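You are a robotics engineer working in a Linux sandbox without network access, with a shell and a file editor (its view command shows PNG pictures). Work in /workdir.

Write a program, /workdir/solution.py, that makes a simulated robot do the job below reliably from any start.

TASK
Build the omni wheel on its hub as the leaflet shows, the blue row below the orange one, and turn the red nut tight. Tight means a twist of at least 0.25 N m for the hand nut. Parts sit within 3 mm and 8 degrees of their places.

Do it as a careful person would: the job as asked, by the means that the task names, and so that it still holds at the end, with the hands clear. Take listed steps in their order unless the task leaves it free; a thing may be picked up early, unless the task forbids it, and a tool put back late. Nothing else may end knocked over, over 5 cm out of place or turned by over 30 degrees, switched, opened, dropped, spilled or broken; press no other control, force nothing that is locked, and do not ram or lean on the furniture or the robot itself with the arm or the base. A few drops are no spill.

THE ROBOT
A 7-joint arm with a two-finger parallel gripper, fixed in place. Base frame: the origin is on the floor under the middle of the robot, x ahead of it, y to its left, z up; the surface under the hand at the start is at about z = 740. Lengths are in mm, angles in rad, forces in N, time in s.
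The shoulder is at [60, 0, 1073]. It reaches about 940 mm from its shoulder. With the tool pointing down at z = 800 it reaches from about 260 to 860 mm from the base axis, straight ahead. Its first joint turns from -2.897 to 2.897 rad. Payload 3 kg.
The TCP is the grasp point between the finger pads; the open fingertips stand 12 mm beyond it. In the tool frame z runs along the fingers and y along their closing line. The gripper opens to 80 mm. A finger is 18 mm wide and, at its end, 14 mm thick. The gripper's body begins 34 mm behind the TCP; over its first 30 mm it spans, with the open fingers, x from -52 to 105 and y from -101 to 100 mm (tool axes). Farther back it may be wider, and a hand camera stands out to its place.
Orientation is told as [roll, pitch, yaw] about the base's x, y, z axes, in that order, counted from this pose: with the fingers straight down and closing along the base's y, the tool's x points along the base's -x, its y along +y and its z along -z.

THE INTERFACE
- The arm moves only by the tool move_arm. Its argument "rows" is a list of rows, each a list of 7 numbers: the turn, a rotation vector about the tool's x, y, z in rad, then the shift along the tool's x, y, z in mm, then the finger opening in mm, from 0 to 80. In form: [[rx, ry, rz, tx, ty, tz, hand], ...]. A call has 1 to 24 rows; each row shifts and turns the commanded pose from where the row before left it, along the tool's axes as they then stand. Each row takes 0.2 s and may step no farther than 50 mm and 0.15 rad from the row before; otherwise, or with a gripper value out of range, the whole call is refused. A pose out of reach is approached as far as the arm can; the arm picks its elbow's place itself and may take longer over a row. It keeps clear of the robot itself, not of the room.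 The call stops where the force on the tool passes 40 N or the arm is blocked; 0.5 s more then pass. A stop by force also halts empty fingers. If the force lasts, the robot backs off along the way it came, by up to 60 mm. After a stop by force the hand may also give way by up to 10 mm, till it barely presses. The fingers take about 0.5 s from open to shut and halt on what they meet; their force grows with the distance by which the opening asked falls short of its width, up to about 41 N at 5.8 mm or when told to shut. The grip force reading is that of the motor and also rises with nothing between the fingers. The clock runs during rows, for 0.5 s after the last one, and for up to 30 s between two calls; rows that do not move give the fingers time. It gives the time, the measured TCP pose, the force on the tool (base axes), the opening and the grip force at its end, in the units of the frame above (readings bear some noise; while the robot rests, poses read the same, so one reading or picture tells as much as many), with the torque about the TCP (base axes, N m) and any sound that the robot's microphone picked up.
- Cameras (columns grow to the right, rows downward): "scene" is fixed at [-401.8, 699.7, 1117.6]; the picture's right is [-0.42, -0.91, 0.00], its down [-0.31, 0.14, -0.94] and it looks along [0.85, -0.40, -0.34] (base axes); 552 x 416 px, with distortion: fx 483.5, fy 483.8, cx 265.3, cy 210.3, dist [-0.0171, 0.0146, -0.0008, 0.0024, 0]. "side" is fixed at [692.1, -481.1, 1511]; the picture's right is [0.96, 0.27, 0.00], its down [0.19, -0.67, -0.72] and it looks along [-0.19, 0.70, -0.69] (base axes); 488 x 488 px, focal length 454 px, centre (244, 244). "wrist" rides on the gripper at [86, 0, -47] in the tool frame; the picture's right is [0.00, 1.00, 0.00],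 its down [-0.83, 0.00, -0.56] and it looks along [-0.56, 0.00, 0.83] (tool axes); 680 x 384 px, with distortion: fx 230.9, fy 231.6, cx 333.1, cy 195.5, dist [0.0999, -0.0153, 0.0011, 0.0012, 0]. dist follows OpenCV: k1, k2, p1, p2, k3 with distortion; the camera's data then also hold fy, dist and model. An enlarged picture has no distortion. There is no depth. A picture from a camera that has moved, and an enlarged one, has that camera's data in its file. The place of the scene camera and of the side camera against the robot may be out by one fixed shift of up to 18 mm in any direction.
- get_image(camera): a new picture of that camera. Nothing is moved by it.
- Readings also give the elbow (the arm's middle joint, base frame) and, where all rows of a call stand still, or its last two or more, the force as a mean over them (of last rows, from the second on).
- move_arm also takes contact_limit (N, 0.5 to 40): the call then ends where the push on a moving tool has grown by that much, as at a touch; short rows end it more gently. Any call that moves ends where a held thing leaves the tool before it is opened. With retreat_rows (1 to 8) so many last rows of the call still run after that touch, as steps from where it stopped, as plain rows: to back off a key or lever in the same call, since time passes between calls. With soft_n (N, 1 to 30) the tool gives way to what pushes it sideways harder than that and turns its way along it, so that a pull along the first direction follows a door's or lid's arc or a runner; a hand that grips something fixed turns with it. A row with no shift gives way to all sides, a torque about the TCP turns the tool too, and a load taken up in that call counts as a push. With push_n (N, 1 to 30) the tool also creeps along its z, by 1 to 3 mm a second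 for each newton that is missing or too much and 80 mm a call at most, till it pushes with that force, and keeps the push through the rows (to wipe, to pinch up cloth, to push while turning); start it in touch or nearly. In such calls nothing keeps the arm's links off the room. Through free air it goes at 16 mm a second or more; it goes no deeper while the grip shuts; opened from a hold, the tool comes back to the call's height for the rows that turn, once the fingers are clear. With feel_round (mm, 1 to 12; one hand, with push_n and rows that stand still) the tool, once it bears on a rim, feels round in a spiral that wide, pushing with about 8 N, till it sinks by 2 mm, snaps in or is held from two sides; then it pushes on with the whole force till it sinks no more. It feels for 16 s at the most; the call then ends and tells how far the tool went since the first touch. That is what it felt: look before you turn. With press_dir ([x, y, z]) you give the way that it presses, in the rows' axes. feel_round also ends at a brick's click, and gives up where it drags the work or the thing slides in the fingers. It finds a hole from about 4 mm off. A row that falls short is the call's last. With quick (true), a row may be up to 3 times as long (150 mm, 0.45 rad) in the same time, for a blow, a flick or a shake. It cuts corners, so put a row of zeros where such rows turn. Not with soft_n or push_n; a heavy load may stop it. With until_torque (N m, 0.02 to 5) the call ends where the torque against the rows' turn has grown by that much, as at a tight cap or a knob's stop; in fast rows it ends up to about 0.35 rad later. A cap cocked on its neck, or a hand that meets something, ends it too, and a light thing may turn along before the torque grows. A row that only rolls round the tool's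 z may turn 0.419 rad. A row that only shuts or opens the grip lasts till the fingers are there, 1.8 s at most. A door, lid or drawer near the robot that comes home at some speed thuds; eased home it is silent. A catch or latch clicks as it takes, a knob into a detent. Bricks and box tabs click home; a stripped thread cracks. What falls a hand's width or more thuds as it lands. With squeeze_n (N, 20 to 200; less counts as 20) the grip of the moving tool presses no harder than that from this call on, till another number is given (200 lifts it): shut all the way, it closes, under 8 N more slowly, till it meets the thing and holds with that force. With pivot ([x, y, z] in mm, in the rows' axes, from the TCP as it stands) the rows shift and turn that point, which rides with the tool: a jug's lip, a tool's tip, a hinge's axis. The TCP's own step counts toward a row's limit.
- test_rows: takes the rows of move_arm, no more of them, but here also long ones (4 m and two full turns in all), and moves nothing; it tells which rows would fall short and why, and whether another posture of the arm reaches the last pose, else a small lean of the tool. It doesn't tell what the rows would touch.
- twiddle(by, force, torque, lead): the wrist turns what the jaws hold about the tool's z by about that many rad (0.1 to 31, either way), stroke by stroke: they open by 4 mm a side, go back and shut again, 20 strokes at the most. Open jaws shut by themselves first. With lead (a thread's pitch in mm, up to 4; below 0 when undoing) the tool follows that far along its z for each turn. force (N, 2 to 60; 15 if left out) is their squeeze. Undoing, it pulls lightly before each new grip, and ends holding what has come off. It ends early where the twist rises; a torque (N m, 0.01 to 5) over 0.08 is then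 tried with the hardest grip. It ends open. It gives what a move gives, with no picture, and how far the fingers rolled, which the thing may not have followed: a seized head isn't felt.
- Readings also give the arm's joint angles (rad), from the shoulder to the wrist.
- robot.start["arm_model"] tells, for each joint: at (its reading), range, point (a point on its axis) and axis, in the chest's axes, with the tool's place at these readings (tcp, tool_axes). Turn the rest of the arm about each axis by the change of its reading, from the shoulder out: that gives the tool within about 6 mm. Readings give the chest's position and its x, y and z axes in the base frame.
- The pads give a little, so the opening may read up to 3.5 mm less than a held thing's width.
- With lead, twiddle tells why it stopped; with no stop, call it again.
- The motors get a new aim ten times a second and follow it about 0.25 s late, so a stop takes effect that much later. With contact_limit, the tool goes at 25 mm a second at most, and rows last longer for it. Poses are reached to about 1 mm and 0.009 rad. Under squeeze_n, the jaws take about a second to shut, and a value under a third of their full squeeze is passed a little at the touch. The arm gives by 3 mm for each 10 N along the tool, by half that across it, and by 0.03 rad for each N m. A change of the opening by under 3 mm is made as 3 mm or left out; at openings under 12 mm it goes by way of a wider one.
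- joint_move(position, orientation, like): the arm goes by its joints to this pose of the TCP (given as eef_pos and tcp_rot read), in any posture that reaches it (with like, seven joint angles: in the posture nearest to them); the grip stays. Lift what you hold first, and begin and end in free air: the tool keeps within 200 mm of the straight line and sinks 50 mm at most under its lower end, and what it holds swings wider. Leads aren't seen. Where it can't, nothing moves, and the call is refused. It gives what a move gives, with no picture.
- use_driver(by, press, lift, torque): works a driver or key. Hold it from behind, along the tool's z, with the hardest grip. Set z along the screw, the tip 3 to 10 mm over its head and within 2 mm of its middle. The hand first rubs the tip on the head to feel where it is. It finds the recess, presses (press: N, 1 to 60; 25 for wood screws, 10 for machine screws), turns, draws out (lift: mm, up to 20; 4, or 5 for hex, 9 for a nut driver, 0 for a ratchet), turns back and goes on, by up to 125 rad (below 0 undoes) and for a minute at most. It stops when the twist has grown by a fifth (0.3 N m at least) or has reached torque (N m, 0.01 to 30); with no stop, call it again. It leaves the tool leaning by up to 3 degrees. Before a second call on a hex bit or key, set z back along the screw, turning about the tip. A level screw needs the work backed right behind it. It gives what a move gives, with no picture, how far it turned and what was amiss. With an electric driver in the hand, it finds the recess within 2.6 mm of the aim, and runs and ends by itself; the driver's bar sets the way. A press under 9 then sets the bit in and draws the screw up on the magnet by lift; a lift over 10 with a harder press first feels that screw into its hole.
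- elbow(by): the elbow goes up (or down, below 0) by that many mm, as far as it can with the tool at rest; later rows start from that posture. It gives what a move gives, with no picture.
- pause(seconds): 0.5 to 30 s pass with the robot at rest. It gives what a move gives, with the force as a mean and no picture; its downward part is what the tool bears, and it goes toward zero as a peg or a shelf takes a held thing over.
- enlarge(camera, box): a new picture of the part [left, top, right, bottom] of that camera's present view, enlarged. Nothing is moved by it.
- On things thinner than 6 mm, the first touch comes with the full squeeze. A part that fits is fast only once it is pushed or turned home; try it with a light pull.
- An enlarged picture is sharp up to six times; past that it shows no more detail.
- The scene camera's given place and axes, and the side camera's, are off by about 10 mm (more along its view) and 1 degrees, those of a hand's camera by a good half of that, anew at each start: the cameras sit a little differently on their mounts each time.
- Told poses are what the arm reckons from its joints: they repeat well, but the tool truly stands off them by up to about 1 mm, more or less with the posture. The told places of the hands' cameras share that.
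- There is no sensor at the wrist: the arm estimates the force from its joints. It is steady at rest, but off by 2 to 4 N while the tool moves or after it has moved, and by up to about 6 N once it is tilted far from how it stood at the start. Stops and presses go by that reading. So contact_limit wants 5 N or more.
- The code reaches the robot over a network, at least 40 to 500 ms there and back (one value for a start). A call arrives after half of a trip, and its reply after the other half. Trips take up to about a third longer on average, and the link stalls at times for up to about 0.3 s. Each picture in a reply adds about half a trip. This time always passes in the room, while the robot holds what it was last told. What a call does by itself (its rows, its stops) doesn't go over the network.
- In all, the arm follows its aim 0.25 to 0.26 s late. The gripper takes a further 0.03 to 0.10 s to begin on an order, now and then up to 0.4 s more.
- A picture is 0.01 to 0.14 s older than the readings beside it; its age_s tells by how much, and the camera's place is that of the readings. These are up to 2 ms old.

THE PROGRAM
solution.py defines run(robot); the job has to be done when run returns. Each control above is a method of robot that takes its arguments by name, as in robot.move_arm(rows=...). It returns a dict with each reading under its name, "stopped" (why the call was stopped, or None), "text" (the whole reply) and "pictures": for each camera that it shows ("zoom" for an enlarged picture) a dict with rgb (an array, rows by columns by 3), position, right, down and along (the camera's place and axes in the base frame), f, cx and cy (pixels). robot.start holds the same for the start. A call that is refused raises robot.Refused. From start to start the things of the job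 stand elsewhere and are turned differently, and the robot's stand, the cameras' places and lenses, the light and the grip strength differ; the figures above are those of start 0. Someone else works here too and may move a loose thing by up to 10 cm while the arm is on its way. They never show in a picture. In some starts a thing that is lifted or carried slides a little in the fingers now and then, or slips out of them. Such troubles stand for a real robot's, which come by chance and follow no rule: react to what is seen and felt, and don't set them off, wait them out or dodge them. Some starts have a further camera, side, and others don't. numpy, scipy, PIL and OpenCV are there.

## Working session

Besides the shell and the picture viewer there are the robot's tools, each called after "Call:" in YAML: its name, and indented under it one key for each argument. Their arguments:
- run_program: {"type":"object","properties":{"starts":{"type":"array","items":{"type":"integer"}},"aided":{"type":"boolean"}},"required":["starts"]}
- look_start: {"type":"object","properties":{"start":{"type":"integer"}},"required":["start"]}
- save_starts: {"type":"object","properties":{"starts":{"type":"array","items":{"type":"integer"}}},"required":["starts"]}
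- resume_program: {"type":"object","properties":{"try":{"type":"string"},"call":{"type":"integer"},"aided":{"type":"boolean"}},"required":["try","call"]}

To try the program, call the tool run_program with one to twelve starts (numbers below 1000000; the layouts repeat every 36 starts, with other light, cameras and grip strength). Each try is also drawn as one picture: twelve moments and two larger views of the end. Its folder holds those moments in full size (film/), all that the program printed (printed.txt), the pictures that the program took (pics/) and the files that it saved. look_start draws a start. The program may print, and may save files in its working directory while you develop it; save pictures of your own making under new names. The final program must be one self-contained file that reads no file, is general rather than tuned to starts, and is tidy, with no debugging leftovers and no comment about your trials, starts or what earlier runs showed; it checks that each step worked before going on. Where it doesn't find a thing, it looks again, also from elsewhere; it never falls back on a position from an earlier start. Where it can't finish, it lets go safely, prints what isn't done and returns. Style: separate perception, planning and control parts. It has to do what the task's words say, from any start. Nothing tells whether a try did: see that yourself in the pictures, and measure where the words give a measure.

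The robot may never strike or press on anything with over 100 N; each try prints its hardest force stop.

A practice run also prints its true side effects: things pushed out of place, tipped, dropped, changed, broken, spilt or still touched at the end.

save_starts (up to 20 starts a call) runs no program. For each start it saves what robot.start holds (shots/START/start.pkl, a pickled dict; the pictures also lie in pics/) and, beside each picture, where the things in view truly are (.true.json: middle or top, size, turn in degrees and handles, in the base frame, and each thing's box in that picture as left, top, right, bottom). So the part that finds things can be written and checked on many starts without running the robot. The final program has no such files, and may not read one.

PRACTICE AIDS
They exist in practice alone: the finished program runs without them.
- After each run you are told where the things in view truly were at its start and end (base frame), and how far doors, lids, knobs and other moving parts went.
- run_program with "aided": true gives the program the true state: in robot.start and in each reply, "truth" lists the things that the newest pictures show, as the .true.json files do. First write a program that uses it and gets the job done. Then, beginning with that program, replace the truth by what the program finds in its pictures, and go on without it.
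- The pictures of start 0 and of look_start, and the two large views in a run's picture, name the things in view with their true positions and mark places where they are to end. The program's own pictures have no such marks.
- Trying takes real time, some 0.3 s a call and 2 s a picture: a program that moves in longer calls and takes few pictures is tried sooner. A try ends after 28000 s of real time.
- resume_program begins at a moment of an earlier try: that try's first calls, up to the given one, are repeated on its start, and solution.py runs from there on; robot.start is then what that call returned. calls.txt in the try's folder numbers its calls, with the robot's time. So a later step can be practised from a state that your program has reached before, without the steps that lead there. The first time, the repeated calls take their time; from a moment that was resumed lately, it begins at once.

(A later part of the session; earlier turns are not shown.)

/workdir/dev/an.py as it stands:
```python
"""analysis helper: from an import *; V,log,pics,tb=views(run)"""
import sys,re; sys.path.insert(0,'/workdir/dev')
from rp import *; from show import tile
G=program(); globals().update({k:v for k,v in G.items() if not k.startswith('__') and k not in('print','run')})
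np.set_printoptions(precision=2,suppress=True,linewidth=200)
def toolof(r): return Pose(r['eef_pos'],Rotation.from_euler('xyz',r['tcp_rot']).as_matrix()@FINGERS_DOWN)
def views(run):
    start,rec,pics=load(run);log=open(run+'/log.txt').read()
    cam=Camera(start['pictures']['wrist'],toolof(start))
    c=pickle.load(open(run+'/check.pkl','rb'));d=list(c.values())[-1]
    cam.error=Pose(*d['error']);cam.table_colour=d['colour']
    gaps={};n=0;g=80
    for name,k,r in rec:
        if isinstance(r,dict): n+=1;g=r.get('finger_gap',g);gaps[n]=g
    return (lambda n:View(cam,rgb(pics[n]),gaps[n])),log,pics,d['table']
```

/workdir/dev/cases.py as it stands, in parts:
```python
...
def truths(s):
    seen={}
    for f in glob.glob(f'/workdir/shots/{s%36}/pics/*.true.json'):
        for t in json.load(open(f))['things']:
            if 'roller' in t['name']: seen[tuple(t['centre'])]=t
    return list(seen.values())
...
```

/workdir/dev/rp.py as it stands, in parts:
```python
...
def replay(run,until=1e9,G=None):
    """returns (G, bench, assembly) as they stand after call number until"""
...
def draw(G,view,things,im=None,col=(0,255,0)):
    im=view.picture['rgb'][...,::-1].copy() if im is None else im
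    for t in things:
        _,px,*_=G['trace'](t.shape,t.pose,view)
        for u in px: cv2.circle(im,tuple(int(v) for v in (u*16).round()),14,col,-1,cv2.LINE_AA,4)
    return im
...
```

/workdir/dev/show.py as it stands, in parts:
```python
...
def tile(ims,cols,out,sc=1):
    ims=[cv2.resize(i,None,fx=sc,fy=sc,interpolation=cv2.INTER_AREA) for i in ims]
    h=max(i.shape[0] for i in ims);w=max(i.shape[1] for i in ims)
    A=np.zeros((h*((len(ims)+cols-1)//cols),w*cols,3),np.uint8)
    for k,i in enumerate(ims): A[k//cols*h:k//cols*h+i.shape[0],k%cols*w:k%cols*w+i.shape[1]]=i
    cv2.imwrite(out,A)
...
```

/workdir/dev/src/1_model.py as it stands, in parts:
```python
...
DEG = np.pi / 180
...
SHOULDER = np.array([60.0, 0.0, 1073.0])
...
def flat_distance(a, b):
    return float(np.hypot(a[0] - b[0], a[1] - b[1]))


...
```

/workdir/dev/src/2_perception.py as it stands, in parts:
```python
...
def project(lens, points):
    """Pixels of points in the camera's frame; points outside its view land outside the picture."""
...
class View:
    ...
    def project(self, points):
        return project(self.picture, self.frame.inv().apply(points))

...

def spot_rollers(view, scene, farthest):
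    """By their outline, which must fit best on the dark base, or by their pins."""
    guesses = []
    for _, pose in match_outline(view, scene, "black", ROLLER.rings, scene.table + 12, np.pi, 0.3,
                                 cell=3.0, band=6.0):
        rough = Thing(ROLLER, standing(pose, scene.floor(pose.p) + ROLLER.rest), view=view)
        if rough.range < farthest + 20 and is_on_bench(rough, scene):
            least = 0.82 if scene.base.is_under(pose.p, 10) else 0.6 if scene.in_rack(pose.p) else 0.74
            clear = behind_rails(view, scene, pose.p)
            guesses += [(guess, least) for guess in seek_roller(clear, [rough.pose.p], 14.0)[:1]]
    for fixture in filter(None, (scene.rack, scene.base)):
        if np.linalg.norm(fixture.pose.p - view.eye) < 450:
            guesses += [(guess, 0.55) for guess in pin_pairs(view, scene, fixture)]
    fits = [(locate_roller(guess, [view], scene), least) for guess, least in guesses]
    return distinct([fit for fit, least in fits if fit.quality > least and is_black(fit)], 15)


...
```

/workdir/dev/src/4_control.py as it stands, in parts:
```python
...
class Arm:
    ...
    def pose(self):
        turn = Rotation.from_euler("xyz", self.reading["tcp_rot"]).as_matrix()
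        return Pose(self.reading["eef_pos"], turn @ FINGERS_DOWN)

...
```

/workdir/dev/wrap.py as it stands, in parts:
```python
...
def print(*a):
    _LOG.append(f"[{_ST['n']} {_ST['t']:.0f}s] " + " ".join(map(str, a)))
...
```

```bash
cd /workdir; sed -n 1,340p dev/src/5_job.py
```

```text
# ======================================================================================
# The job
# ======================================================================================

def surround(thing, margin):
    """Points round a thing, to frame a picture of it."""
    return np.vstack([thing.cloud() + margin * offset for offset in np.vstack([np.eye(3), -np.eye(3)])])


class Bench:
    """Finds things on the bench, picks them up and lays them down."""

    def __init__(self, arm):
        self.arm, self.scene = arm, Scene()
        self.held = None    # the thing in the fingers, in the tool's frame
        self.grasp = None
        self.last_place = {}    # by shape: where to begin a search
        self.setbacks = []      # places where a pick came to nothing

    # ---- Getting about ----

    def way_to(self, goal, opening=None):
        """A clear way that the arm can follow, or None."""
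        load = self.held and self.held.cloud()
        route = plan_route(self.scene, self.arm.aim, goal, opening or self.arm.gap, load)
        return route if route and self.arm.can_follow(route) else None

    def go_to_first(self, options, pose_of=lambda option: option, opening_of=lambda option: None):
        """Goes to the pose of the first option that can be reached, and gives that option."""
        for again, some in enumerate(itertools.tee(itertools.islice(options, 12))):
            if again or self.arm.is_contorted:
                self.unwind()
            for option in some:
                route = self.way_to(pose_of(option), opening_of(option))
                if route:
                    self.arm.opening = opening_of(option) or self.arm.opening
                    self.arm.move(*route)
                    return option
        raise Mishap("there is no clear way")

    def unwind(self):
        """Goes back to the plain posture by the joints, after rising as far as that needs."""
        arm, load = self.arm, self.held and self.held.cloud()
        for _ in range(5):
            path = plan_unwinding(self.scene, arm.robot.start, arm.reading["joint angles"], arm.gap, load)
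            if path is not None:
                return arm.swing(path)
            higher = arm.aim.raised(45)
            if self.way_to(higher) is None:
                break
            arm.move(higher)

    def go_and_face(self, point, distance, like=None):
        looks = plan_looks(self.scene, self.arm.camera.mount, point, distance, like or self.arm.aim)
        self.go_to_first(looks, opening_of=lambda _: 80.0)

    def observe(self, point, distance=230.0, like=None):
        """Looks at the point and brings the scene up to date."""
        self.go_and_face(point, distance, like)
        view = self.arm.look()
        update_scene(self.scene, view)
        return view

    # ---- Taking stock ----

    def survey(self):
        """Finds the fixtures and the loose parts, and calibrates the camera on a plate."""
        scene, camera, views = self.scene, self.arm.camera, []
        for bearings in ((-0.7, 0.0, 0.7, 1.4), (1.05, 0.35, -0.35, -1.05)):
            poses = survey_poses(scene.table, bearings)
            for pose in poses[::-1] if bearing(self.arm.aim.p) > 0.35 else poses:
                self.arm.move(*sweep(self.arm.aim, pose))
                views.append(self.arm.look())
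            plates = distinct([plate for view in views for colour in COVER
                               for plate in spot_plates(view, scene, colour)], 60)
            if not plates:
                continue
            camera.table_colour = table_colour(views, plates)
            for view in views:
                view.refresh()
            scene.leaflet = find_leaflet(views, scene.table, 14.0)
            scene.base = spot_base(views, scene)
            if scene.leaflet and scene.base:
                break
        if not (plates and scene.base):
            raise GiveUp("the hub and its plates aren't in sight")
        views += self.calibrate_on(plates)
        for view in views:
            view.refresh()
        scene.leaflet = find_leaflet(views, scene.table, 4.0) or scene.leaflet
        scene.base = spot_base(views, scene) or scene.base
        scene.rack = spot_rack(views, scene)
        self.find_hub()
        for view in views:
            update_scene(scene, view, 750.0)
        for thing in [scene.base, scene.rack, *scene.loose]:
            if thing is not None and (thing.shape is not ROLLER or thing.quality > 0.92):
                scene.landmarks += list(thing.cloud()[::5])

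    def calibrate_on(self, plates):
        """Measures the camera's mount and the table's height. Gives the wide views taken for it."""
        arm, scene = self.arm, self.scene
        plate, poses = plan_calibration(scene, plates)
        views, closeups = [], []
        for pose in poses:
            self.go_to_first([pose])
            if len(views) < 2:
                views.append(arm.look())
                plate = min(spot_plates(views[-1], scene, plate.shape.shade) or [plate],
                            key=lambda rough, near=plate: flat_distance(rough.pose.p, near.pose.p))
            closeups.append((plate, arm.zoom(surround(plate, 20))))
        sightings = sight_plate(closeups) if closeups else []
        if len(sightings) < 4:
            raise Mishap("the camera couldn't be calibrated")
        plate = calibrate(arm.camera, sightings, scene.table)
        if max(np.linalg.norm(thing.pose.p - plate.pose.p) for thing in sightings) > 3:
            raise Mishap("the plate moved while the camera was calibrated on it")
        reach = plate.shape.height + 12
        arm.opening = 28.0
        arm.move(Pose(plate.pose.p + (reach + 14) * UP, arm.aim.R))
        felt = arm.press(8.0)
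        table = arm.pose.p[2] - reach
        arm.move(arm.aim.raised(40))
        if not felt or abs(table - scene.table) > 6:
            raise Mishap("the plate wasn't felt where it was seen")
        scene.table = table
        calibrate(arm.camera, sightings, table)
        return views

    def find_hub(self):
        """Measures the hub from straight above, till two views agree."""
        scene, found = self.scene, []
        for turn in (0.0, 1.2, 0.6, -0.6, 1.8):
            scene.hub = Thing(HUB, scene.base.pose.raised(FLANGE_HEIGHT))
            flange = scene.hub.pose.p
            self.go_and_face(flange, 230, leaning(flange, bearing(flange) + turn, 0.42))
            if not found:
                view = self.arm.look()
                scene.base = spot_base([view], scene) or scene.base
            hub = locate_hub(scene.base, self.arm.zoom(surround(scene.hub, 10)))
            for other in found:
                turned = wrap(other.pose.yaw - hub.pose.yaw, SECTOR)
                if (flat_distance(hub.pose.p, other.pose.p) < 1.5 and abs(turned) < 1.5 * DEG
                        and min(hub.quality, other.quality) > 0.5):
                    hub.pose = Pose.level(*(hub.pose.p + other.pose.p) / 2, hub.pose.yaw + turned / 2)
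                    scene.hub, scene.base.pose.p[:2] = hub, hub.pose.p[:2]
                    return update_scene(scene, view)
            found.append(hub)
        raise Mishap("the hub couldn't be measured")

    def lying(self, shape):
        return [thing for thing in self.scene.loose if thing.shape is shape]

    def search(self, is_done, near):
        """Looks over the table from close by, beginning at near, until is_done says so."""
        for point, like in plan_search(self.scene, near):
            if is_done():
                break
            try:
                self.observe(point, 270.0, like)
            except Mishap:
                self.back_off()
        return is_done()

    # ---- Picking up and laying down ----

    def pick(self, thing):
        """Looks at the thing twice on the way in, grasps and lifts it. Gives False if it is gone."""
        arm, scene, shape = self.arm, self.scene, thing.shape
        self.last_place[shape] = thing.pose.p
        self.setbacks.append(thing.pose.p)
        first = next(plan_grasps(scene, thing, arm.aim), None)
        overview = self.observe(thing.pose.p, like=first and thing.pose @ first.hand)
        if thing not in scene.loose or thing.shape is not shape:
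            return False
        for _ in range(3):
            grasp = self.go_to_first(plan_grasps(scene, thing, arm.aim),
                                     lambda g: (thing.pose @ g.hand).along(z=-APPROACH),
                                     lambda g: g.opening)
            if not self.measure(thing, [overview, arm.zoom(surround(thing, 10))]):
                self.observe(thing.pose.p, 270.0)
                return False
            room = Room(scene, thing)
            lift = plan_lift(scene, room, thing)
            if lift and np.isfinite(grasp_cost(room, thing, grasp, lift)):
                break
        else:
            raise Mishap("there is no room for the fingers")
        tool = thing.pose @ grasp.hand
        arm.settle(tool.along(z=-28))
        if arm.feel(tool) > 2.5:
            raise Mishap("the fingers met something")
        arm.fingers(0)
        if not grasp.fits(arm.gap):
            arm.fingers(grasp.opening)
            raise Mishap("the fingers didn't get hold of the part")
        scene.loose.remove(thing)
        self.grasp, self.held = grasp, Thing(shape, gripped(thing, grasp, arm.pose))
        arm.move(*(Pose(arm.aim.p + shift, arm.aim.R) for shift in lift), step=16.0)
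        self.check_grip()
        self.setbacks.pop()
        return True

    def measure(self, thing, views):
        """Fits the thing to the views. If it isn't there, strikes it out and gives False."""
        scene = self.scene
        views = [facing(view, scene, thing.pose.p) for view in views]
        found = first_good((locate(thing, some, scene) for some in (views, views[-1:])), 0.45)
        if found.quality < 0.45 or np.linalg.norm(found.pose.p - thing.pose.p) > 12:
            scene.loose.remove(thing)
            return False
        thing.become(found)
        return True

    def check_grip(self):
        if not self.grasp.fits(self.arm.gap):
            raise Mishap(f"the grip isn't right (gap {self.arm.gap:.1f} mm)")

    def look_at_held(self, also=()):
        """Measures where the thing sits in the fingers. Gives the view, which shows also too."""
        self.check_grip()
        points = self.arm.pose.apply(surround(self.held, 4))
        view = self.arm.zoom(np.vstack([points, *also]))
        found = locate_held(self.held, view)
        if found.quality < 0.35:
            raise Mishap("the part can't be made out in the fingers")
        self.held = replace(found, pose=in_hand(found.shape, found.pose))
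        return view

    def carried(self):
        """The held thing in the base frame."""
        return Thing(self.held.shape, self.arm.pose @ self.held.pose)

    def release(self, spare):
        """Opens the fingers by a little, and draws them back along the tool."""
        arm, thing = self.arm, self.carried()
        arm.fingers(arm.gap + spare)
        self.held = self.grasp = None
        arm.move(arm.aim.along(z=-APPROACH), step=15.0)
        return thing

    def set_down(self):
        """Lays the held thing on a free spot, and looks where it has come to lie."""
        arm, scene = self.arm, self.scene
        for _ in range(3):
            tool = self.go_to_first(plan_set_downs(scene, self.held, arm.aim, arm.gap + 12),
                                    lambda pose: pose.raised(35))
            self.check_grip()
            short = arm.feel(tool.raised(0.5), 10.0)
            self.check_grip()
            if short < 7:
                break
            scene.taken.append((tool @ self.held.pose).p)
            arm.move(tool.raised(50))
        thing = self.release(12.0)
        self.last_place[thing.shape] = thing.pose.p
        scene.loose.append(replace(thing, quality=0.9, view=None))
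        self.observe(thing.pose.p)

    def back_off(self):
        """After a mishap: lets go of nothing, but gets the hand up into free air."""
        arm = self.arm
        if self.held:
            arm.fingers(0)
        if self.held and arm.gap < 8:
            self.last_place[self.held.shape] = standing(arm.pose, self.scene.table).p
            self.held = self.grasp = None
        rise = self.scene.table + 130 - arm.aim.p[2]
        if rise > 0:
            clear = arm.aim.raised(25) if self.held else arm.aim.along(z=-25)
            arm.follow([clear, at_ease(clear.raised(max(0, rise - 25)))], 15.0)

    def recover(self):
        """Gets the hand clear and empty, and looks again where the mishap was."""
        place = standing(self.arm.pose, self.scene.table).p
        for _ in range(3):
            try:
                self.back_off()
                if self.held:
                    self.grasp = replace(self.grasp, width=self.arm.gap, final=False)
                    self.set_down()
                return self.observe(place, 270.0)
            except Mishap as mishap:
                print(f"Trying again: {mishap}.")
        if self.held:
            raise GiveUp("there is nowhere to lay the part down")

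    def promising(self, shape):
        """The things of this shape that haven't failed twice, the nearest to the hub first."""
        hub = self.scene.hub.pose.p
        return sorted((thing for thing in self.lying(shape) if sum(
            flat_distance(thing.pose.p, place) < 20 for place in self.setbacks) < 2),
            key=lambda thing: flat_distance(thing.pose.p, hub))

    def fetch(self, shape):
        """Gets a thing of this shape into a final grasp, by way of a free spot if need be."""
        scene = self.scene
        for _ in range(6):
            near = self.last_place.get(shape, scene.base.pose.p)
            if not self.search(lambda: self.promising(shape), near):
                self.setbacks.clear()
            things = self.promising(shape)
            if not things:
                raise GiveUp("the part can't be found")
            if self.pick(next((t for t in things if is_handy(scene, t, self.arm.aim)), things[0])):
                if self.grasp.final:
                    return
                self.set_down()
        raise Mishap("the part can't be got into the right grip")

    def let_go(self):
        """Ends with the hand empty, if it can be emptied safely, and clear of everything."""
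        for step in [self.recover] * bool(self.held) + [self.back_off]:
            with contextlib.suppress(GiveUp, Mishap, self.arm.robot.Refused):
                step()


def gripped(thing, grasp, tool):
    """The thing in the tool's frame once the jaws have shut, which centres it between them."""
    planned, found = grasp.hand.inv(), tool.inv() @ thing.pose
    return in_hand(thing.shape, Pose([found.p[0], planned.p[1], found.p[2]], planned.R))


def in_hand(shape, pose):
    """The pose in the tool's frame; a roller, being round, is taken to have its top toward the hand."""
    return upright(pose, -UP) if shape is ROLLER else pose


class Assembly:
    """Puts the parts on the hub."""

    def __init__(self, bench):
        self.bench, self.arm, self.scene = bench, bench.arm, bench.scene
        self.plates = []    # those on the hub, from the lowest up
        self.row = {}       # the rollers in the top carrier, by slot
        self.unsure = False  # whether the row has to be looked at before work on it goes on

    def retry(self, step, *arguments, tries=8):
```

```bash
cd /workdir; sed -n 340,680p dev/src/5_job.py; cat dev/wrap.py; cat dev/xfar.py dev/xrack.py; cat dev/t41.py
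```

```text
    def retry(self, step, *arguments, tries=8):
        for _ in range(tries):
            try:
                return step(*arguments)
            except Mishap as mishap:
                print(f"Trying again: {mishap}.")
                self.bench.recover()
        raise GiveUp("it went wrong too often")

    def take_stock(self):
        bench, scene = self.bench, self.scene
        for attempt in range(3, 0, -1):
            try:
                bench.survey()
                break
            except Mishap as mishap:
                if attempt == 1:
                    raise
                print(f"Trying again: {mishap}.")
                bench.back_off()
        for plate in [thing for thing in scene.loose if thing.shape.radius > 50]:
            if plate.range > 300:
                bench.observe(plate.pose.p)

    def has_all_parts(self):
        return len(self.bench.lying(ROLLER)) >= 12 and all(
            self.bench.lying(shape) for shape in (NUT, *CARRIER.values(), *COVER.values()))

    def clear_hub(self):
        """Moves away what the wheel would be in the way of. The nearest rollers go first anyway."""
        scene, hub = self.scene, self.scene.hub.pose.p
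        for _ in range(10):
            self.bench.search(self.has_all_parts, standing(scene.hub.pose, scene.table).p)
            near = sorted((thing for thing in scene.loose if thing.shape is not CARRIER["blue"]
                           and flat_distance(thing.pose.p, hub) < 170 + thing.shape.radius),
                          key=lambda thing: flat_distance(thing.pose.p, hub))
            early = [thing for thing in near if thing.shape is ROLLER][:5]
            for covered in near:
                wheel = wheel_room(scene, 23.0 if covered in early else 45.0)
                if not is_handy(scene, covered, self.arm.aim, [wheel]) and any(
                        plan_grasps(scene, covered, self.arm.aim)):
                    break
            else:
                return
            if self.bench.pick(covered):
                self.bench.set_down()

    # ---- Plates ----

    def stack_top(self):
        """The pose of the hub at the height where the next part lies."""
        heights = [plate.shape.height for plate in self.plates]
        return self.scene.hub.pose.raised(sum(heights) + ROW_GAP * (len(heights) > 1))

    def place_for(self, shape):
        """A plate's pose on the hub. A cover must lie as its carrier does, to pass the rollers."""
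        top = self.stack_top()
        yaw = top.yaw - shape.hole_phase
        if shape in COVER.values():
            yaw += wrap(self.plates[-1].pose.yaw - yaw, SECTOR)
        return Pose.level(*top.p, yaw)

    def hover(self, place):
        """Brings the held part just over the hub's top. Gives its pose on the hub and that height."""
        bench = self.bench
        bench.look_at_held()
        rise = self.scene.hub.pose.p[2] + SHAFT_LENGTH + 6 - place.p[2]
        place = bench.go_to_first(plan_threadings(self.scene, place, bench.held, self.arm.aim),
                                  lambda pose: (pose @ bench.held.pose.inv()).raised(rise + 14))
        bench.look_at_held()
        self.arm.settle((place @ bench.held.pose.inv()).raised(rise))
        return place

    def thread(self, shape, rim, depth=None):
        """Lets a plate or the nut down the hub, past the rim at this height over the flange.

        It goes down to depth below the rim, or as far as the hand can follow. Gives its place.
        """
        bench, arm, flange = self.bench, self.arm, self.scene.hub.pose.p[2]
        bench.fetch(shape)
        place = self.hover(self.place_for(shape))
        for _ in range(2):
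            over = standing(place, flange + rim + 5) @ bench.held.pose.inv()
            goal = place if depth is None else standing(place, flange + rim - depth)
            tool = lowest_over_hub(self.scene, goal @ bench.held.pose.inv())
            if arm.feel(over, 12.0) < 3:
                arm.settle(over, leeway=0.25)
                arm.feel(tool, 12.0)
            bench.check_grip()
            if arm.pose.p[2] > tool.p[2] + 3:
                arm.feel_round(2.5, 10.0)
                bench.check_grip()
            if arm.pose.p[2] < tool.p[2] + 3:
                bench.release(9.0)
                return place
            arm.move(standing(arm.aim, flange + SHAFT_LENGTH + 35), step=10.0)
            place = self.hover(place)
        raise Mishap("the part doesn't go down the hub")

    def sight_on_hub(self, shape, place):
        """The part as it sits on the hub, or None; and its views, from aslant and from above."""
        scene, top, views = self.scene, self.stack_top().p, []
        room = Thing(shape, place)
        frame = np.vstack([surround(room, 20), room.cloud() + 25 * UP])
        scene.mounted.append(room)
        try:
            for turn, pitch in ((1.2, 0.0), (0.3, 0.42)):
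                self.bench.go_and_face(top, 200.0, leaning(top, bearing(top) + turn, pitch))
                views.append(self.arm.zoom(frame))
        finally:
            scene.mounted.remove(room)
        rollers = solids_of(self.row.values()) if shape in CARRIER.values() else []
        found = locate_on_hub(shape, place, [view.without(rollers) for view in views], scene)
        return found if found.quality > 0.4 and found.pose.p[2] > place.p[2] - 4 else None, views

    def see_home(self, shape, place):
        """Like sight_on_hub, but presses a plate down that has stuck on the hexagon."""
        for force in (10.0, 25.0, None):
            plate, views = self.sight_on_hub(shape, place)
            if (plate is None or is_home(plate, place) or not force
                    or plate.pose.p[2] > self.scene.hub.pose.p[2] + HEX_LENGTH - 3):
                return plate, views
            self.press_home(Thing(shape, place), force)

    def mount_plate(self, shape):
        """Puts the plate on the hub, unless it has fallen onto it, and sees it home."""
        place = self.place_for(shape)
        plate = None if self.bench.lying(shape) else self.see_home(shape, place)[0]
        if plate is None:
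            place = self.thread(shape, HEX_LENGTH)
            plate = self.see_home(shape, place)[0]
        if plate is None:
            raise Mishap("the plate isn't on the hub")
        if not is_home(plate, place):
            self.scene.loose.append(plate)
            raise Mishap("the plate is caught on the hub")
        plate.pose = Pose.level(*plate.pose.p, plate.pose.yaw)
        self.scene.mounted.append(plate)
        self.plates.append(plate)
        self.row = {}

    def press_home(self, plate, force):
        """Pushes on the plate's core with the fingertips, one on each side of the hub."""
        arm, top = self.arm, plate.pose.p + plate.shape.height * UP
        tool = lowest_over_hub(self.scene, leaning(top + 11 * UP, bearing(top) + np.pi / 4))
        self.bench.go_to_first([standing(tool, self.scene.hub.pose.p[2] + SHAFT_LENGTH + 25)],
                               opening_of=lambda _: 35.0)
        arm.feel(tool, force)
        arm.move(tool.raised(APPROACH))

    # ---- Rollers ----

    def bare_carrier(self, view, roller=None):
        """The view without what stands on the top carrier."""
        return view.without(self.scene.hub.solids()[:2] + solids_of([*self.row.values(), roller]))

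    def remeasure(self, view):
        """Follows the top carrier, which has some play on the hub."""
        carrier = self.plates[-1]
        found = fit_pose(carrier.shape, carrier.pose, [view], (1, 1, 0.5, 0.002, 0.002, 0.04))
        if found.quality < 0.45:
            raise Mishap("the carrier has moved")
        carrier.pose = found.pose

    def lower_roller(self, slot, shift):
        """Lowers the held roller, shifted along its axle, into its slots. Gives whether it is in."""
        bench, arm, carrier = self.bench, self.arm, self.plates[-1]
        seat = roller_seat(carrier, slot)
        turn = bench.go_to_first(plan_seatings(self.scene, seat, bench.held, arm.aim),
                                 lambda turn: (seat @ turn @ bench.held.pose.inv()).raised(25))
        frame = surround(Thing(ROLLER, seat), 22)
        view = bench.look_at_held([frame])
        self.remeasure(self.bare_carrier(view, bench.carried()))
        seat = roller_seat(carrier, slot)
        tool = seat.along(x=shift) @ turn @ bench.held.pose.inv()
        arm.settle(tool.raised(14))
        arm.settle(tool.raised(6.5), leeway=0.3)
        arm.feel(tool.raised(1.5), 15.0)
        bench.check_grip()
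        if not is_pushed_down(carrier, seat.p, self.bare_carrier(arm.zoom(frame), bench.carried())):
            return True
        arm.move(arm.aim.raised(25), step=10.0)
        return False

    def mount_roller(self, slot):
        bench, scene = self.bench, self.scene
        bench.fetch(ROLLER)
        bench.look_at_held()
        if not any(self.lower_roller(slot, shift) for shift in (0.0, 1.0, -1.0, 0.0)):
            raise Mishap("the roller doesn't go into its slots")
        roller = bench.release(8.0)
        view = self.bare_carrier(self.arm.zoom(surround(roller, 22)), roller)
        self.remeasure(view)
        if not holds_pins(self.plates[-1], slot, view):
            raise Mishap("the roller isn't in its slots")
        roller.pose = roller_seat(self.plates[-1], slot)
        self.row[slot] = roller
        scene.mounted.append(roller)

    def check_row(self):
        """Sees the carrier home, and which of its seats hold a roller. Gives the views."""
        scene, carrier = self.scene, self.plates[-1]
        place = standing(carrier.pose, self.stack_top().p[2] - carrier.shape.height)
        found, views = self.see_home(carrier.shape, place)
        if found is None or not is_home(found, place):
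            raise Mishap("the carrier doesn't lie in its place")
        carrier.pose = Pose.level(*found.pose.p, found.pose.yaw)
        del scene.mounted[scene.mounted.index(carrier) + 1:]
        self.row = {slot: Thing(ROLLER, roller_seat(carrier, slot)) for slot in range(6)
                    if is_seated(carrier, slot, views[-1])}
        scene.mounted += self.row.values()
        return views

    def inspect_row(self):
        """Takes off the wheel any roller that isn't known to be seated."""
        for _ in range(4):
            views = self.check_row()[::-1]
            free = [roller_seat(self.plates[-1], slot) for slot in range(6) if slot not in self.row]
            strays = spot_strays(views, self.scene, self.stack_top().p[2], free)
            known = [thing for thing in self.bench.lying(ROLLER) if any(
                np.linalg.norm(thing.pose.p - other.pose.p) < 20 for other in [*strays, *self.row.values()])]
            self.scene.loose[:] = [thing for thing in self.scene.loose if thing not in known] + strays
            on_top = [thing for thing in strays if thing.pose.p[2] > self.scene.hub.pose.p[2] - 8]
            if not on_top:
                return
            if self.bench.pick(max(on_top, key=lambda thing: thing.pose.p[2])):
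                self.bench.set_down()
        raise Mishap("a roller lies amiss on the wheel")

    def fill_row(self):
        if self.unsure:
            self.inspect_row()
        self.unsure = True
        for slot in range(6):
            if slot not in self.row:
                self.mount_roller(slot)
        self.inspect_row()
        if len(self.row) < 6:
            raise Mishap("a roller has left its slots")

    def mount_row(self):
        self.unsure = False
        self.retry(self.fill_row, tries=12)

    # ---- The nut ----

    def straddle_nut(self, nut):
        """Puts the open fingers round the nut, each between two of its lobes. Gives that pose."""
        top = self.stack_top().p + (NUT.height + 0.5) * UP
        yaw = bearing(top) + np.pi / 4
        tool = leaning(top, yaw + wrap(nut.pose.yaw + NUT.period / 2 - yaw, NUT.period))
        self.bench.go_to_first([tool.raised(APPROACH)], opening_of=lambda _: 62.0)
        if self.arm.feel(tool) > 2.5:
            raise Mishap("the fingers met something")
        self.arm.settle(tool, leeway=0.4)
        return tool

    def run_down(self, nut):
        """Spins the nut till it bears on the wheel."""
        arm, tool = self.arm, self.straddle_nut(nut)
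        for _ in range(3):
            if arm.spin(4.2 * np.pi, 0.3):
                break
            arm.settle(leaning(tool.p, arm.aim.yaw + np.pi), leeway=0.5)
        arm.move(arm.aim.raised(APPROACH), step=15.0)

    def tighten(self, nut):
        """Turns the nut with the full grip to twice the twist asked for. Gives whether it got there."""
        arm = self.arm
        self.straddle_nut(nut)
        arm.fingers(0)
        idle = arm.torque
        tight = any(arm.twist(0.23, 2 * TIGHT) or arm.torque - idle > 1.8 * TIGHT for _ in range(4))
        arm.fingers(62.0)
        arm.move(arm.aim.raised(APPROACH), step=15.0)
        return tight

    def see_nut(self):
        nut = self.sight_on_hub(NUT, self.stack_top())[0]
        if nut is None:
            raise Mishap("the nut isn't on the hub")
        return nut

    def mount_nut(self):
        if self.bench.lying(NUT) or self.sight_on_hub(NUT, self.stack_top())[0] is None:
            self.thread(NUT, SHAFT_LENGTH, depth=12.5)
        self.run_down(self.see_nut())
        nut = self.see_nut()
        if nut.pose.p[2] > self.stack_top().p[2] + 2.0:
            raise Mishap("the nut isn't down on the wheel")
        if not self.tighten(nut):
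            raise Mishap("the nut doesn't get tight")

    def steps(self):
        def plate(shape):
            return lambda: self.retry(self.mount_plate, shape)

        return [("finding the parts", self.take_stock),
                ("making room round the hub", lambda: self.retry(self.clear_hub)),
                ("the blue carrier", plate(CARRIER["blue"])),
                ("the blue row's rollers", self.mount_row),
                ("the blue cover", plate(COVER["blue"])),
                ("the orange carrier", plate(CARRIER["orange"])),
                ("the orange row's rollers", self.mount_row),
                ("the orange cover", plate(COVER["orange"])),
                ("the red nut", lambda: self.retry(self.mount_nut))]


def run(robot):
    bench = Bench(Arm(robot))
    steps = Assembly(bench).steps()
    for done, (name, step) in enumerate(steps):
        try:
            step()
        except (GiveUp, Mishap, robot.Refused) as reason:
            print(f"Stopped at {name}: {reason}.")
            print("Not done: " + ", ".join(name for name, _ in steps[done:]) + ".")
            break
    else:
        print("The wheel is built and its nut is tight.")
    bench.let_go()


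# ---- development wrapper ----
import pickle as _pk, traceback as _tb, time as _tm
np.set_printoptions(linewidth=200, suppress=True, precision=1)
_LOG, _REC, _ST = [], [], dict(n=0, t=0.0)
_print = print
def print(*a):
    _LOG.append(f"[{_ST['n']} {_ST['t']:.0f}s] " + " ".join(map(str, a)))
def _f(t):
    if t is None: return "None"
    return f"{_name(t.shape)} {t.pose.p} yaw {t.pose.yaw/DEG:.1f} tilt {t.pose.tilt/DEG:.1f} q {t.quality:.2f}"
def _name(s):
    for n, x in (("roller", ROLLER), ("heldroller", HELD_ROLLER), ("nut", NUT), ("hub", HUB), ("base", HUB_BASE), ("rack", RACK)):
        if s is x: return n
    return s.shade + ("Carrier" if s.height > 10 else "Cover")
class _Spy:
    def __init__(s, robot):
        s._r, s.start, s.Refused = robot, robot.start, robot.Refused
        for p in s.start["pictures"].values(): p["n"] = 0
    def __getattr__(s, name):
        def call(**k):
            try: r = getattr(s._r, name)(**k)
            except s.Refused as e:
                _REC.append((name, k, str(e))); print("REFUSED", name, e); raise
            _ST["n"] += 1; _ST["t"] = r.get("t", _ST["t"])
            for p in r.get("pictures", {}).values(): p["n"] = _ST["n"]
            _REC.append((name, k, {a: ({c: {x: y for x, y in p.items() if x != "rgb"} for c, p in b.items()} if a == "pictures" else b) for a, b in r.items()}))
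            if r.get("stopped"): print("  stop:", r["stopped"][:90], r["eef_pos"], r["ft_force"], r["finger_gap"])
            if name == "test_rows" and "short" in r["text"]: print("  test:", r["text"][:130])
            if "sound" in r: print("  sound:", r["sound"])
            return r
        return call
def _spy(owner, name, fmt):
    old = owner[name] if isinstance(owner, dict) else getattr(owner, name)
    def new(*a, **k):
        r = old(*a, **k)
        m = fmt(r, *a, **k)
        if m: print(m)
        return r
    if isinstance(owner, dict): owner[name] = new
    else: setattr(owner, name, new)
_G = globals()
_spy(_G, "calibrate", lambda r, c, u, t=None: f"calib {len(u)} {_f(r)} err {c.error.p} {1000*to_rotvec(c.error.R)} res {max(np.abs(x.pose.p-r.pose.p).max() for x in u):.1f} colour {c.table_colour}")
_spy(_G, "find_leaflet", lambda r, *a: f"leaflet {r and r.corners[:3].ravel()}")
_spy(_G, "locate_hub", lambda r, b, v: f"{_f(r)} | {_f(b)}")
_spy(_G, "spot_rack", lambda r, *a: _f(r))
_spy(_G, "locate_held", lambda r, h, v: f"  held {r.pose.p} moved {r.pose.p-h.pose.p} turn {to_rotvec(r.pose.R@h.pose.R.T)/DEG} q {r.quality:.2f}")
_spy(Bench, "measure", lambda r, s, t, v: f" measured {r} {_f(t)} fit {_ST['fit'].quality:.2f}" if not r else f" measured {_f(t)}")
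_spy(Bench, "pick", lambda r, s, t: " gone" if not r else f" picked final={s.grasp.final} gap {s.arm.gap} open {s.grasp.opening:.0f} tilt {s.arm.pose.tilt/DEG:.0f} hand {s.grasp.hand.p} yaw {s.grasp.hand.yaw/DEG:.0f}")
_spy(Bench, "release", lambda r, s, sp: f" released {_f(r)}")
_spy(Assembly, "clear_hub", lambda r, s: "stock " + "; ".join(f"{_name(t.shape)} {t.pose.p.round()} {t.quality:.2f}" for t in s.scene.loose))
_spy(_G, "locate_on_hub", lambda r, sh, pl, v, sc: f"ONHUB {_f(r)} dz {r.pose.p[2]-pl.p[2]:.1f} dyaw {wrap(r.pose.yaw-pl.yaw,SECTOR)/DEG:.1f}")
_spy(_G, "spot_strays", lambda r, *a: "strays " + "; ".join(map(_f, r)))
_spy(_G, "is_pushed_down", lambda r, c, p, v: f"  {'MISS' if r else 'in'} dz {((_ST['fit'].pose@c.pose.inv()).apply(p)-p)[2]:.1f} q {_ST['fit'].quality:.2f} kin {(Pose(p, min((roller_seat(c,k) for k in range(6)), key=lambda s: np.linalg.norm(s.p-p)).R).inv()@_ST['b'].carried().pose).p}")
_spy(Bench, "__init__", lambda r, s, a: _ST.update(b=s))
_spy(Bench, "unwind", lambda r, s: f"UNWIND {s.arm.reading['joint angles']}")
_spy(Arm, "twist", lambda r, s, *k: f"TWIST {r} {s.reading['moment']} {s.reading['tcp_rot']} {s.gap} {s.reading['grip_force']}")
_spy(Arm, "spin", lambda r, s, *k: f"TWIDDLE {s.reading['fingers rolled']} {r} {s.pose.p} {s.reading['moment']} {s.reading['joint angles']}")
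_spy(Arm, "feel_round", lambda r, s, *k: f"FEELROUND {s.pose.p} {s.reading['text'].split('chest axes')[1][60:]!r}")
_spy(Arm, "feel", lambda r, s, *k: f"  feel short {r:.1f} {s.pose.p} {s.reading['ft_force']}")
_spy(_G, "fit_pose", lambda r, *a, **k: _ST.update(fit=r))
_spy(Assembly, "remeasure", lambda r, s, *a: f"  carrier {s.plates[-1].pose.p} {s.plates[-1].pose.yaw/DEG:.2f} q {_ST['fit'].quality:.2f}")
_spy(_G, "is_seated", lambda r, c, k, v: f"SEAT {k} {r} off {(roller_seat(c,k).inv()@_ST['fit'].pose).p} axle {(roller_seat(c,k).inv()@_ST['fit'].pose).R[1,0]/DEG:.1f} q {_ST['fit'].quality:.2f}")
_spy(_G, "holds_pins", lambda r, c, k, v: None if r else f"NOPINS {k}")
_spy(Arm, "press", lambda r, s, f: f"press {r} {s.pose.p} {s.reading['ft_force']}")
_SHAPES = {_name(s): s for s in (ROLLER, NUT, HUB, HUB_BASE, RACK, *CARRIER.values(), *COVER.values())}
_CHECK = {}
def _pack(t): return t and (_name(t.shape), t.pose.p, t.pose.R, t.quality)
def _unpack(t): return t and Thing(_SHAPES[t[0]], Pose(t[1], t[2]), t[3])
def _snap(a, step):
    s, c = a.scene, a.arm.camera
    _CHECK[_ST["n"]] = dict(step=step, error=(c.error.p, c.error.R), colour=c.table_colour, table=s.table, leaflet=s.leaflet and s.leaflet.corners,
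        fix=[_pack(t) for t in (s.rack, s.base, s.hub)], loose=[_pack(t) for t in s.loose], mounted=[_pack(t) for t in s.mounted], landmarks=list(s.landmarks),
        plates=[s.mounted.index(t) for t in a.plates], row={k: s.mounted.index(t) for k, t in a.row.items()})
_steps = Assembly.steps
def _wrapped_steps(a):
    steps, first = _steps(a), 0
    if "RESUME" in _G:
        d, s, c = RESUME, a.scene, a.arm.camera
        c.error, c.table_colour, s.table, s.leaflet = Pose(*d["error"]), d["colour"], d["table"], d["leaflet"] is not None and Solid(d["leaflet"]) or None
        s.rack, s.base, s.hub = map(_unpack, d["fix"]); s.loose, s.mounted, s.landmarks = list(map(_unpack, d["loose"])), list(map(_unpack, d["mounted"])), d["landmarks"]
        a.plates, a.row, first = [s.mounted[i] for i in d["plates"]], {k: s.mounted[i] for k, i in d["row"].items()}, d["step"]
        a.arm.opening = a.arm.gap
        print(f"calib 0 resumed [0 0 {s.table}] err {c.error.p} {1000*to_rotvec(c.error.R)} colour {c.table_colour}")
    def wrapped(i, name, step):
        def go():
            if i: _snap(a, i)
            print("STEP", i, name, f"cpu {_tm.process_time():.0f}"); step()
        return name, go
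    return [wrapped(i, *s) for i, s in enumerate(steps)][first:]
Assembly.steps = _wrapped_steps
_run = run
def run(robot):
    t0 = _tm.process_time()
    if "RESUME" in _G and "REPLAY" not in _G: robot.start["pictures"] = robot.get_image(camera="wrist")["pictures"]
    try: _run(_Spy(robot))
    except Exception: print(_tb.format_exc())
    print(f"cpu {_tm.process_time()-t0:.0f}")
    if "REPLAY" not in _G:
        open("log.txt", "w").write("\n".join(_LOG) + "\n")
        _pk.dump(({a: b for a, b in robot.start.items()}, _REC), open("rec.pkl", "wb"))
        _pk.dump(_CHECK, open("check.pkl", "wb"))
        _print("\n".join(l[-300:] for l in _LOG if "Trying" in l or "Stopped" in l or "Trace" in l or "built" in l)[-500:])

def _fartest(a):
    b, sc = a.bench, a.scene
    b.search(a.has_all_parts, sc.rack.pose.p)
    for t in [t for t in b.lying(ROLLER) if np.linalg.norm(t.pose.p - SHOULDER) > 905]:
        try:
            if b.pick(t):
                print("pins", b.held.pose.apply([[25, 0, 0], [-25, 0, 0]]).ravel(), b.arm.reading["joint angles"])
                b.arm.zoom(b.arm.pose.apply(surround(b.held, 20)))
                b.set_down()
        except Mishap as m:
            print("Trying", m); b.recover()
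_old_steps = _steps
_steps = lambda a: _old_steps(a)[:1] + [("far", lambda: _fartest(a))]

def _racktest(a):
    b, sc = a.bench, a.scene
    b.search(a.has_all_parts, sc.rack.pose.p)
    print("rollers", len(b.lying(ROLLER)))
    for t in [t for t in b.lying(ROLLER) if sc.rack.is_under(t.pose.p)]:
        print("RACKROLLER", (sc.rack.pose.inv() @ t.pose).p, (sc.rack.pose.inv() @ t.pose).yaw / DEG, _f(sc.rack))
        try:
            if b.pick(t):
                b.arm.zoom(b.arm.pose.apply(surround(b.held, 20)))
                b.set_down()
        except Mishap as m:
            print("Trying", m); b.recover()
    b.observe(sc.rack.pose.p); print(_f(sc.rack))
_old_steps = _steps
_steps = lambda a: _old_steps(a)[:1] + [("rack", lambda: _racktest(a))]
from an import *
run='runs/023_start83';start,rec,pics=load(run)
cam=Camera(start['pictures']['wrist'],toolof(start));print(cam.told_mount.p,start['pictures']['wrist']['f'],start['pictures']['wrist']['dist'])
V=lambda n:View(cam,rgb(pics[n]),80.)
sc=Scene();vs=[V(n) for n in (2,4,6,8)]
pl=distinct([p for v in vs for c in COVER for p in spot_plates(v,sc,c)],60);cam.table_colour=table_colour(vs,pl);print(cam.table_colour)
for v in vs: print([(p.pose.p,round(p.quality,2)) for c in COVER for p in spot_plates(v,sc,c)])
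r=[min(spot_plates(V(n),sc,'blue'),key=lambda p:flat_distance(p.pose.p,(504,-16))) for n in (11,16)];print([(p.pose.p,p.pose.yaw/DEG) for p in r])
cl=[(r[0],V(12)),(r[1],V(17)),(r[1],V(20)),(r[1],V(24))];ims=[]
for (rough,view) in cl:
    shape=CARRIER['blue'];turns=np.round((cl[0][0].pose.yaw-rough.pose.yaw)/SECTOR);guess=rough.pose.turned('z',turns*SECTOR)
    s=search_pose(shape,guess,view,(18,18,18,0,0,.08),3.);f=fit_pose(shape,guess,[view],(15,15,15,.02,.02,.2),(4,2.5,1.2,.6),s.pose)
    print(s.pose.p,s.quality,f.pose.p,f.pose.yaw/DEG,to_rotvec(f.pose.R@rot('z',-f.pose.yaw))/DEG,f.quality)
    im=view.picture['rgb'][...,::-1].copy()
    for q in trace(shape,f.pose,view)[1]: cv2.circle(im,tuple(int(x) for x in q),1,(0,255,0),-1)
    ims.append(im)
tile(ims,2,'dev/m.png',.9)
```

```bash
cd /workdir; cat runs/023_start83/log.txt | cut -c1-260 | head -40; echo; cat runs/023_start119/log.txt | cut -c1-400 | head -40; ls runs/023_start119; cat dev/an.py dev/cases.py dev/ed.py dev/rp.py
```

```text
[0 0s] STEP 0 finding the parts cpu 1
[8 13s] leaflet [ 830.1 -402.1  740.   768.2   69.9  740.  1006.6 -378.9 1010. ]
[24 45s] Trying again: the camera couldn't be calibrated.
[33 63s] leaflet [ 838.4 -405.3  740.   769.6   65.7  740.  1011.1 -380.  1010. ]
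[50 95s] UNWIND [-0.01, -0.3, -0.021, 2.3, -0.007, 1.143, -2.616]
[54 103s] Trying again: the camera couldn't be calibrated.
[63 121s] leaflet [ 839.3  409.8  740.   707.2  -47.5  740.  1130.4  325.7 1010. ]
[79 151s] Stopped at finding the parts: the camera couldn't be calibrated.
[79 151s] Not done: finding the parts, far.
[80 155s] cpu 16

[0 0s] STEP 0 finding the parts cpu 1
[8 10s] leaflet [ 868.1 -262.4  740.   820.   211.2  740.  1030.3 -245.9 1010. ]
[24 35s] calib 4 blueCarrier [503.8 -15.5 740. ] yaw 35.8 tilt 0.0 q 0.00 err [-0.2 -4.2  2. ] [ 0.7 -6.6 -2.7] res 0.2 colour [171. 161. 126.]
[27 42s] press True [504.  -15.4 766.1] [-2.9, -0.1, 8.2]
[28 43s] calib 4 blueCarrier [503.8 -15.5 740.5] yaw 35.8 tilt 0.0 q 0.00 err [-0.2 -3.9  1.6] [ 0.7 -6.6 -2.6] res 0.2 colour [171. 161. 126.]
[28 43s] leaflet [ 864.8 -245.2  740.5  821.6  188.7  740.5 1015.8 -230.1 1010.5]
[28 43s] rack [ 597.4 -285.8  740.5] yaw -0.3 tilt 0.0 q 0.77
[32 50s] hub [624.8 -39.3 774.4] yaw 30.0 tilt 0.0 q 0.99 | base [626.  -41.1 740.5] yaw 0.0 tilt 0.0 q 0.92
[35 53s] hub [624.9 -39.4 774.4] yaw 29.6 tilt 0.0 q 0.97 | base [626.  -41.1 740.5] yaw 0.0 tilt 0.0 q 0.92
[44 67s] STEP 1 far cpu 22
[50 76s] The wheel is built and its nut is tight.
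[50 76s] cpu 23
calls.txt
check.pkl
film
film.png
log.txt
pics
printed.txt
rec.pkl
solution.py
"""analysis helper: from an import *; V,log,pics,tb=views(run)"""
import sys,re; sys.path.insert(0,'/workdir/dev')
from rp import *; from show import tile
G=program(); globals().update({k:v for k,v in G.items() if not k.startswith('__') and k not in('print','run')})
np.set_printoptions(precision=2,suppress=True,linewidth=200)
def toolof(r): return Pose(r['eef_pos'],Rotation.from_euler('xyz',r['tcp_rot']).as_matrix()@FINGERS_DOWN)
def views(run):
    start,rec,pics=load(run);log=open(run+'/log.txt').read()
    cam=Camera(start['pictures']['wrist'],toolof(start))
    c=pickle.load(open(run+'/check.pkl','rb'));d=list(c.values())[-1]
    cam.error=Pose(*d['error']);cam.table_colour=d['colour']
    gaps={};n=0;g=80
    for name,k,r in rec:
        if isinstance(r,dict): n+=1;g=r.get('finger_gap',g);gaps[n]=g
    return (lambda n:View(cam,rgb(pics[n]),gaps[n])),log,pics,d['table']
"""collects the recorded roller picks: (run, call, overview, zoom, scene, true pose)"""
from an import *
import json
def truths(s):
    seen={}
    for f in glob.glob(f'/workdir/shots/{s%36}/pics/*.true.json'):
        for t in json.load(open(f))['things']:
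            if 'roller' in t['name']: seen[tuple(t['centre'])]=t
    return list(seen.values())
def picks(run):
    s=int(run.split('start')[1]);V,log,pics,tb=views(run);T=truths(s)
    C=pickle.load(open(run+'/check.pkl','rb'))
    for m in re.finditer(r'\[(\d+) \d+s\]  measured (?:False )?roller \[([-\d. ]+)\] yaw ([-\d.]+)',log):
        n=int(m[1]);p=np.array(m[2].split(),float)
        t=min(T,key=lambda t:np.linalg.norm(p-t['centre']))
        if np.linalg.norm(p-t['centre'])>9 or abs(wrap((float(m[3])-t['yaw'])*DEG,np.pi))>.3: continue
        d=C[max([k for k in C if k<n] or [min(C)])]
        sc=Scene(table=tb); sc.rack,sc.base,sc.hub=map(G['_unpack'],d['fix']);sc.mounted=list(map(G['_unpack'],d['mounted']))
        if 'dist' in pics[n]: n=max(k for k in pics if k<n and 'dist' not in pics[k])
        o=max(k for k in pics if k<n and 'dist' in pics[k])
        yield n,V(o),V(n),sc,Pose.level(*t['centre'],t['yaw']*DEG).raised(tb-740),t['tilt']
def sub(p,pairs):
    p='/workdir/dev/'+p
    s=open(p).read()
    for a,b in pairs:
        if isinstance(a,tuple):
            i=s.index(a[0]);j=s.index(a[1],i) if a[1] else len(s);s=s[:i]+b+s[j:]
        else:
            assert a in s,a
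            s=s.replace(a,b)
    open(p,'w').write(s)
M,P,L,C,J='src/1_model.py','src/2_perception.py','src/3_planning.py','src/4_control.py','src/5_job.py'
"""helpers: load a run's record, replay it offline"""
import pickle,glob,cv2,numpy as np,sys,os
def load(run):
    start,rec=pickle.load(open(run+'/rec.pkl','rb'))
    files=[f for f in sorted(glob.glob(run+'/pics/*.png'),key=lambda f:int(os.path.basename(f).split('_')[0])) if not os.path.basename(f).startswith('000_')]
    count=sum(len(r.get('pictures',{})) for _,_,r in rec if isinstance(r,dict))
    it=iter(files[len(files)-count:]);pics={}
    for name,k,r in rec:
        if isinstance(r,dict):
            for c,p in r.get('pictures',{}).items():
                p['file']=next(it);pics[p['n']]=p
    return start,rec,pics
def rgb(p):
    if 'rgb' not in p: p['rgb']=cv2.imread(p['file'])[...,::-1].copy()
    return p
class Stop(BaseException): pass
class Fake:
    class Refused(Exception): pass
    def __init__(s,run,until=1e9,loose=False):
        s.start,s.rec,s.pics=load(run);s.i=0;s.until=until;s.loose=loose
    def __getattr__(s,name):
        def call(**k):
            if s.i>=min(len(s.rec),s.until): raise Stop()
            n,kk,r=s.rec[s.i];s.i+=1
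            if n!=name: print('DIVERGED at',s.i,n,name);raise Stop()
            if isinstance(r,str): raise s.Refused(r)
            for p in r.get('pictures',{}).values(): rgb(p)
            return r
        return call
def program(run=None):
    G={'REPLAY':1,'__name__':'__main__'}
    src=open(run+'/solution.py').read() if run else ''.join(open(f).read() for f in sorted(glob.glob('/workdir/dev/src/*.py')))+open('/workdir/dev/wrap.py').read()
    exec(compile(src,'sol','exec'),G);return G
def replay(run,until=1e9,G=None):
    """returns (G, bench, assembly) as they stand after call number until"""
    G=G or program(run);keep={}
    old=G['Assembly'].__init__
    def init(s,b): old(s,b);keep['a']=s
    G['Assembly'].__init__=init
    f=Fake(run,until)
    try: G['run'](f)
    except Stop: pass
    G['FAKE']=f
    return G,keep['a'].bench,keep['a']
def draw(G,view,things,im=None,col=(0,255,0)):
    im=view.picture['rgb'][...,::-1].copy() if im is None else im
    for t in things:
        _,px,*_=G['trace'](t.shape,t.pose,view)
        for u in px: cv2.circle(im,tuple(int(v) for v in (u*16).round()),14,col,-1,cv2.LINE_AA,4)
    return im
if __name__=='__main__':
    # rp.py run cols scale n1 n2 ... | a-b : montage of the pictures by call number
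    sys.path.insert(0,'/workdir/dev');from show import tile
    _,_,pics=load(sys.argv[1]);ims=[]
    for a in sys.argv[4:]:
        lo,hi=(map(int,a.split('-')) if '-' in a else (int(a),)*2)
        for n in sorted(pics):
            if lo<=n<=hi:
                im=cv2.imread(pics[n]['file']);cv2.putText(im,str(n),(5,24),0,.9,(0,255,0),2);ims.append(im)
    tile(ims,int(sys.argv[2]),'/workdir/dev/m.png',float(sys.argv[3]))
```

```bash
cd /workdir; cat > dev/t42.py <<'E'
from cases import *
G2,b,a=replay('runs/023_start119')
T=truths(119)
for t in b.scene.loose:
    if t.shape is G2['ROLLER']:
        k=min(T,key=lambda x:np.linalg.norm(t.pose.p-x['centre']))
        print(t.pose.p,round(t.quality,2),round(t.range),np.linalg.norm(t.pose.p-k['centre']).round(1),np.linalg.norm(t.pose.p-SHOULDER).round())
print([x['centre'] for x in T])
E
python dev/t42.py 2>&1 | tail -20
```

```text
[715.9 -30.4 751.4] 1.0 269 1.2 731.0
[ 737.  -216.6  751.4] 1.0 312 1.2 780.0
[744.2 -98.2 751.4] 0.96 286 0.9 762.0
[ 626.4 -117.7  752.2] 0.98 239 0.8 661.0
[ 505.6 -215.7  755.4] 0.81 240 0.6 588.0
[ 436.4 -238.1  751.4] 1.0 262 1.1 549.0
[ 556.6 -520.9  751.4] 0.97 361 2.6 788.0
[ 431.4 -351.   751.4] 0.97 304 2.1 604.0
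[ 633.9 -456.9  751.4] 0.96 326 2.4 801.0
[ 706.  -441.9  751.4] 0.96 340 2.0 846.0
[ 715.2 -363.2  751.4] 0.96 311 1.9 815.0
[ 716.6 -204.   765.9] 0.83 319 28.7 753.0
[[885.0, -329.0, 751.0], [432.0, -353.0, 751.0], [738.0, -216.0, 751.0], [717.0, -30.0, 751.0], [559.0, -522.0, 751.0], [717.0, -363.0, 751.0], [626.0, -117.0, 752.0], [506.0, -216.0, 755.0], [708.0, -442.0, 751.0], [636.0, -458.0, 751.0], [745.0, -98.0, 751.0], [437.0, -239.0, 751.0]]
```

```bash
cd /workdir; cat > dev/t42.py <<'E'
from cases import *
G2,b,a=replay('runs/023_start119')
for t in b.scene.loose:
    if t.shape is G2['ROLLER'] and flat_distance(t.pose.p,(730,-210))<40:
        print(t.pose.p,t.pose.yaw/DEG,t.pose.tilt/DEG,round(t.quality,2),t.view.picture['n'],t.view.eye)
        last=t
v=last.view
im=draw(G2,v,[t for t in b.scene.loose if t.shape is G2['ROLLER']])
u=v.project(last.pose.p).astype(int);print(u)
im2=v.picture['rgb'][...,::-1]
c=lambda im:cv2.resize(im[max(0,u[1]-50):u[1]+50,max(0,u[0]-70):u[0]+70],None,fx=5,fy=5,interpolation=cv2.INTER_CUBIC)
tile([c(im),c(im2)],2,'dev/m.png',1)
print([(t.pose.p,t.quality) for t in G2['spot_rollers'](v,b.scene,400)])
E
python dev/t42.py 2>&1 | tail -20
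```

```text
[ 737.  -216.6  751.4] 21.578096383181723 0.1862563588274916 1.0 47 [ 569.  -268.2 1009. ]
[ 716.6 -204.   765.9] 7.119077843263504 8.556705157430521 0.83 50 [489.6 -65.8 941.8]
[485 187]
[(array([ 436.4, -238.1,  751.4]), 1.0), (array([ 626.4, -117.7,  752.2]), 0.9777777777777777), (array([ 430.9, -350.3,  751.4]), 0.9666666666666667), (array([745.3, -98.8, 751.4]), 0.9222222222222223), (array([ 716.6, -204. ,  765.9]), 0.8333333333333334), (array([ 505.6, -215.7,  755.4]), 0.8108108108108109), (array([ 736.4, -216.6,  751.4]), 0.7444444444444445)]
```

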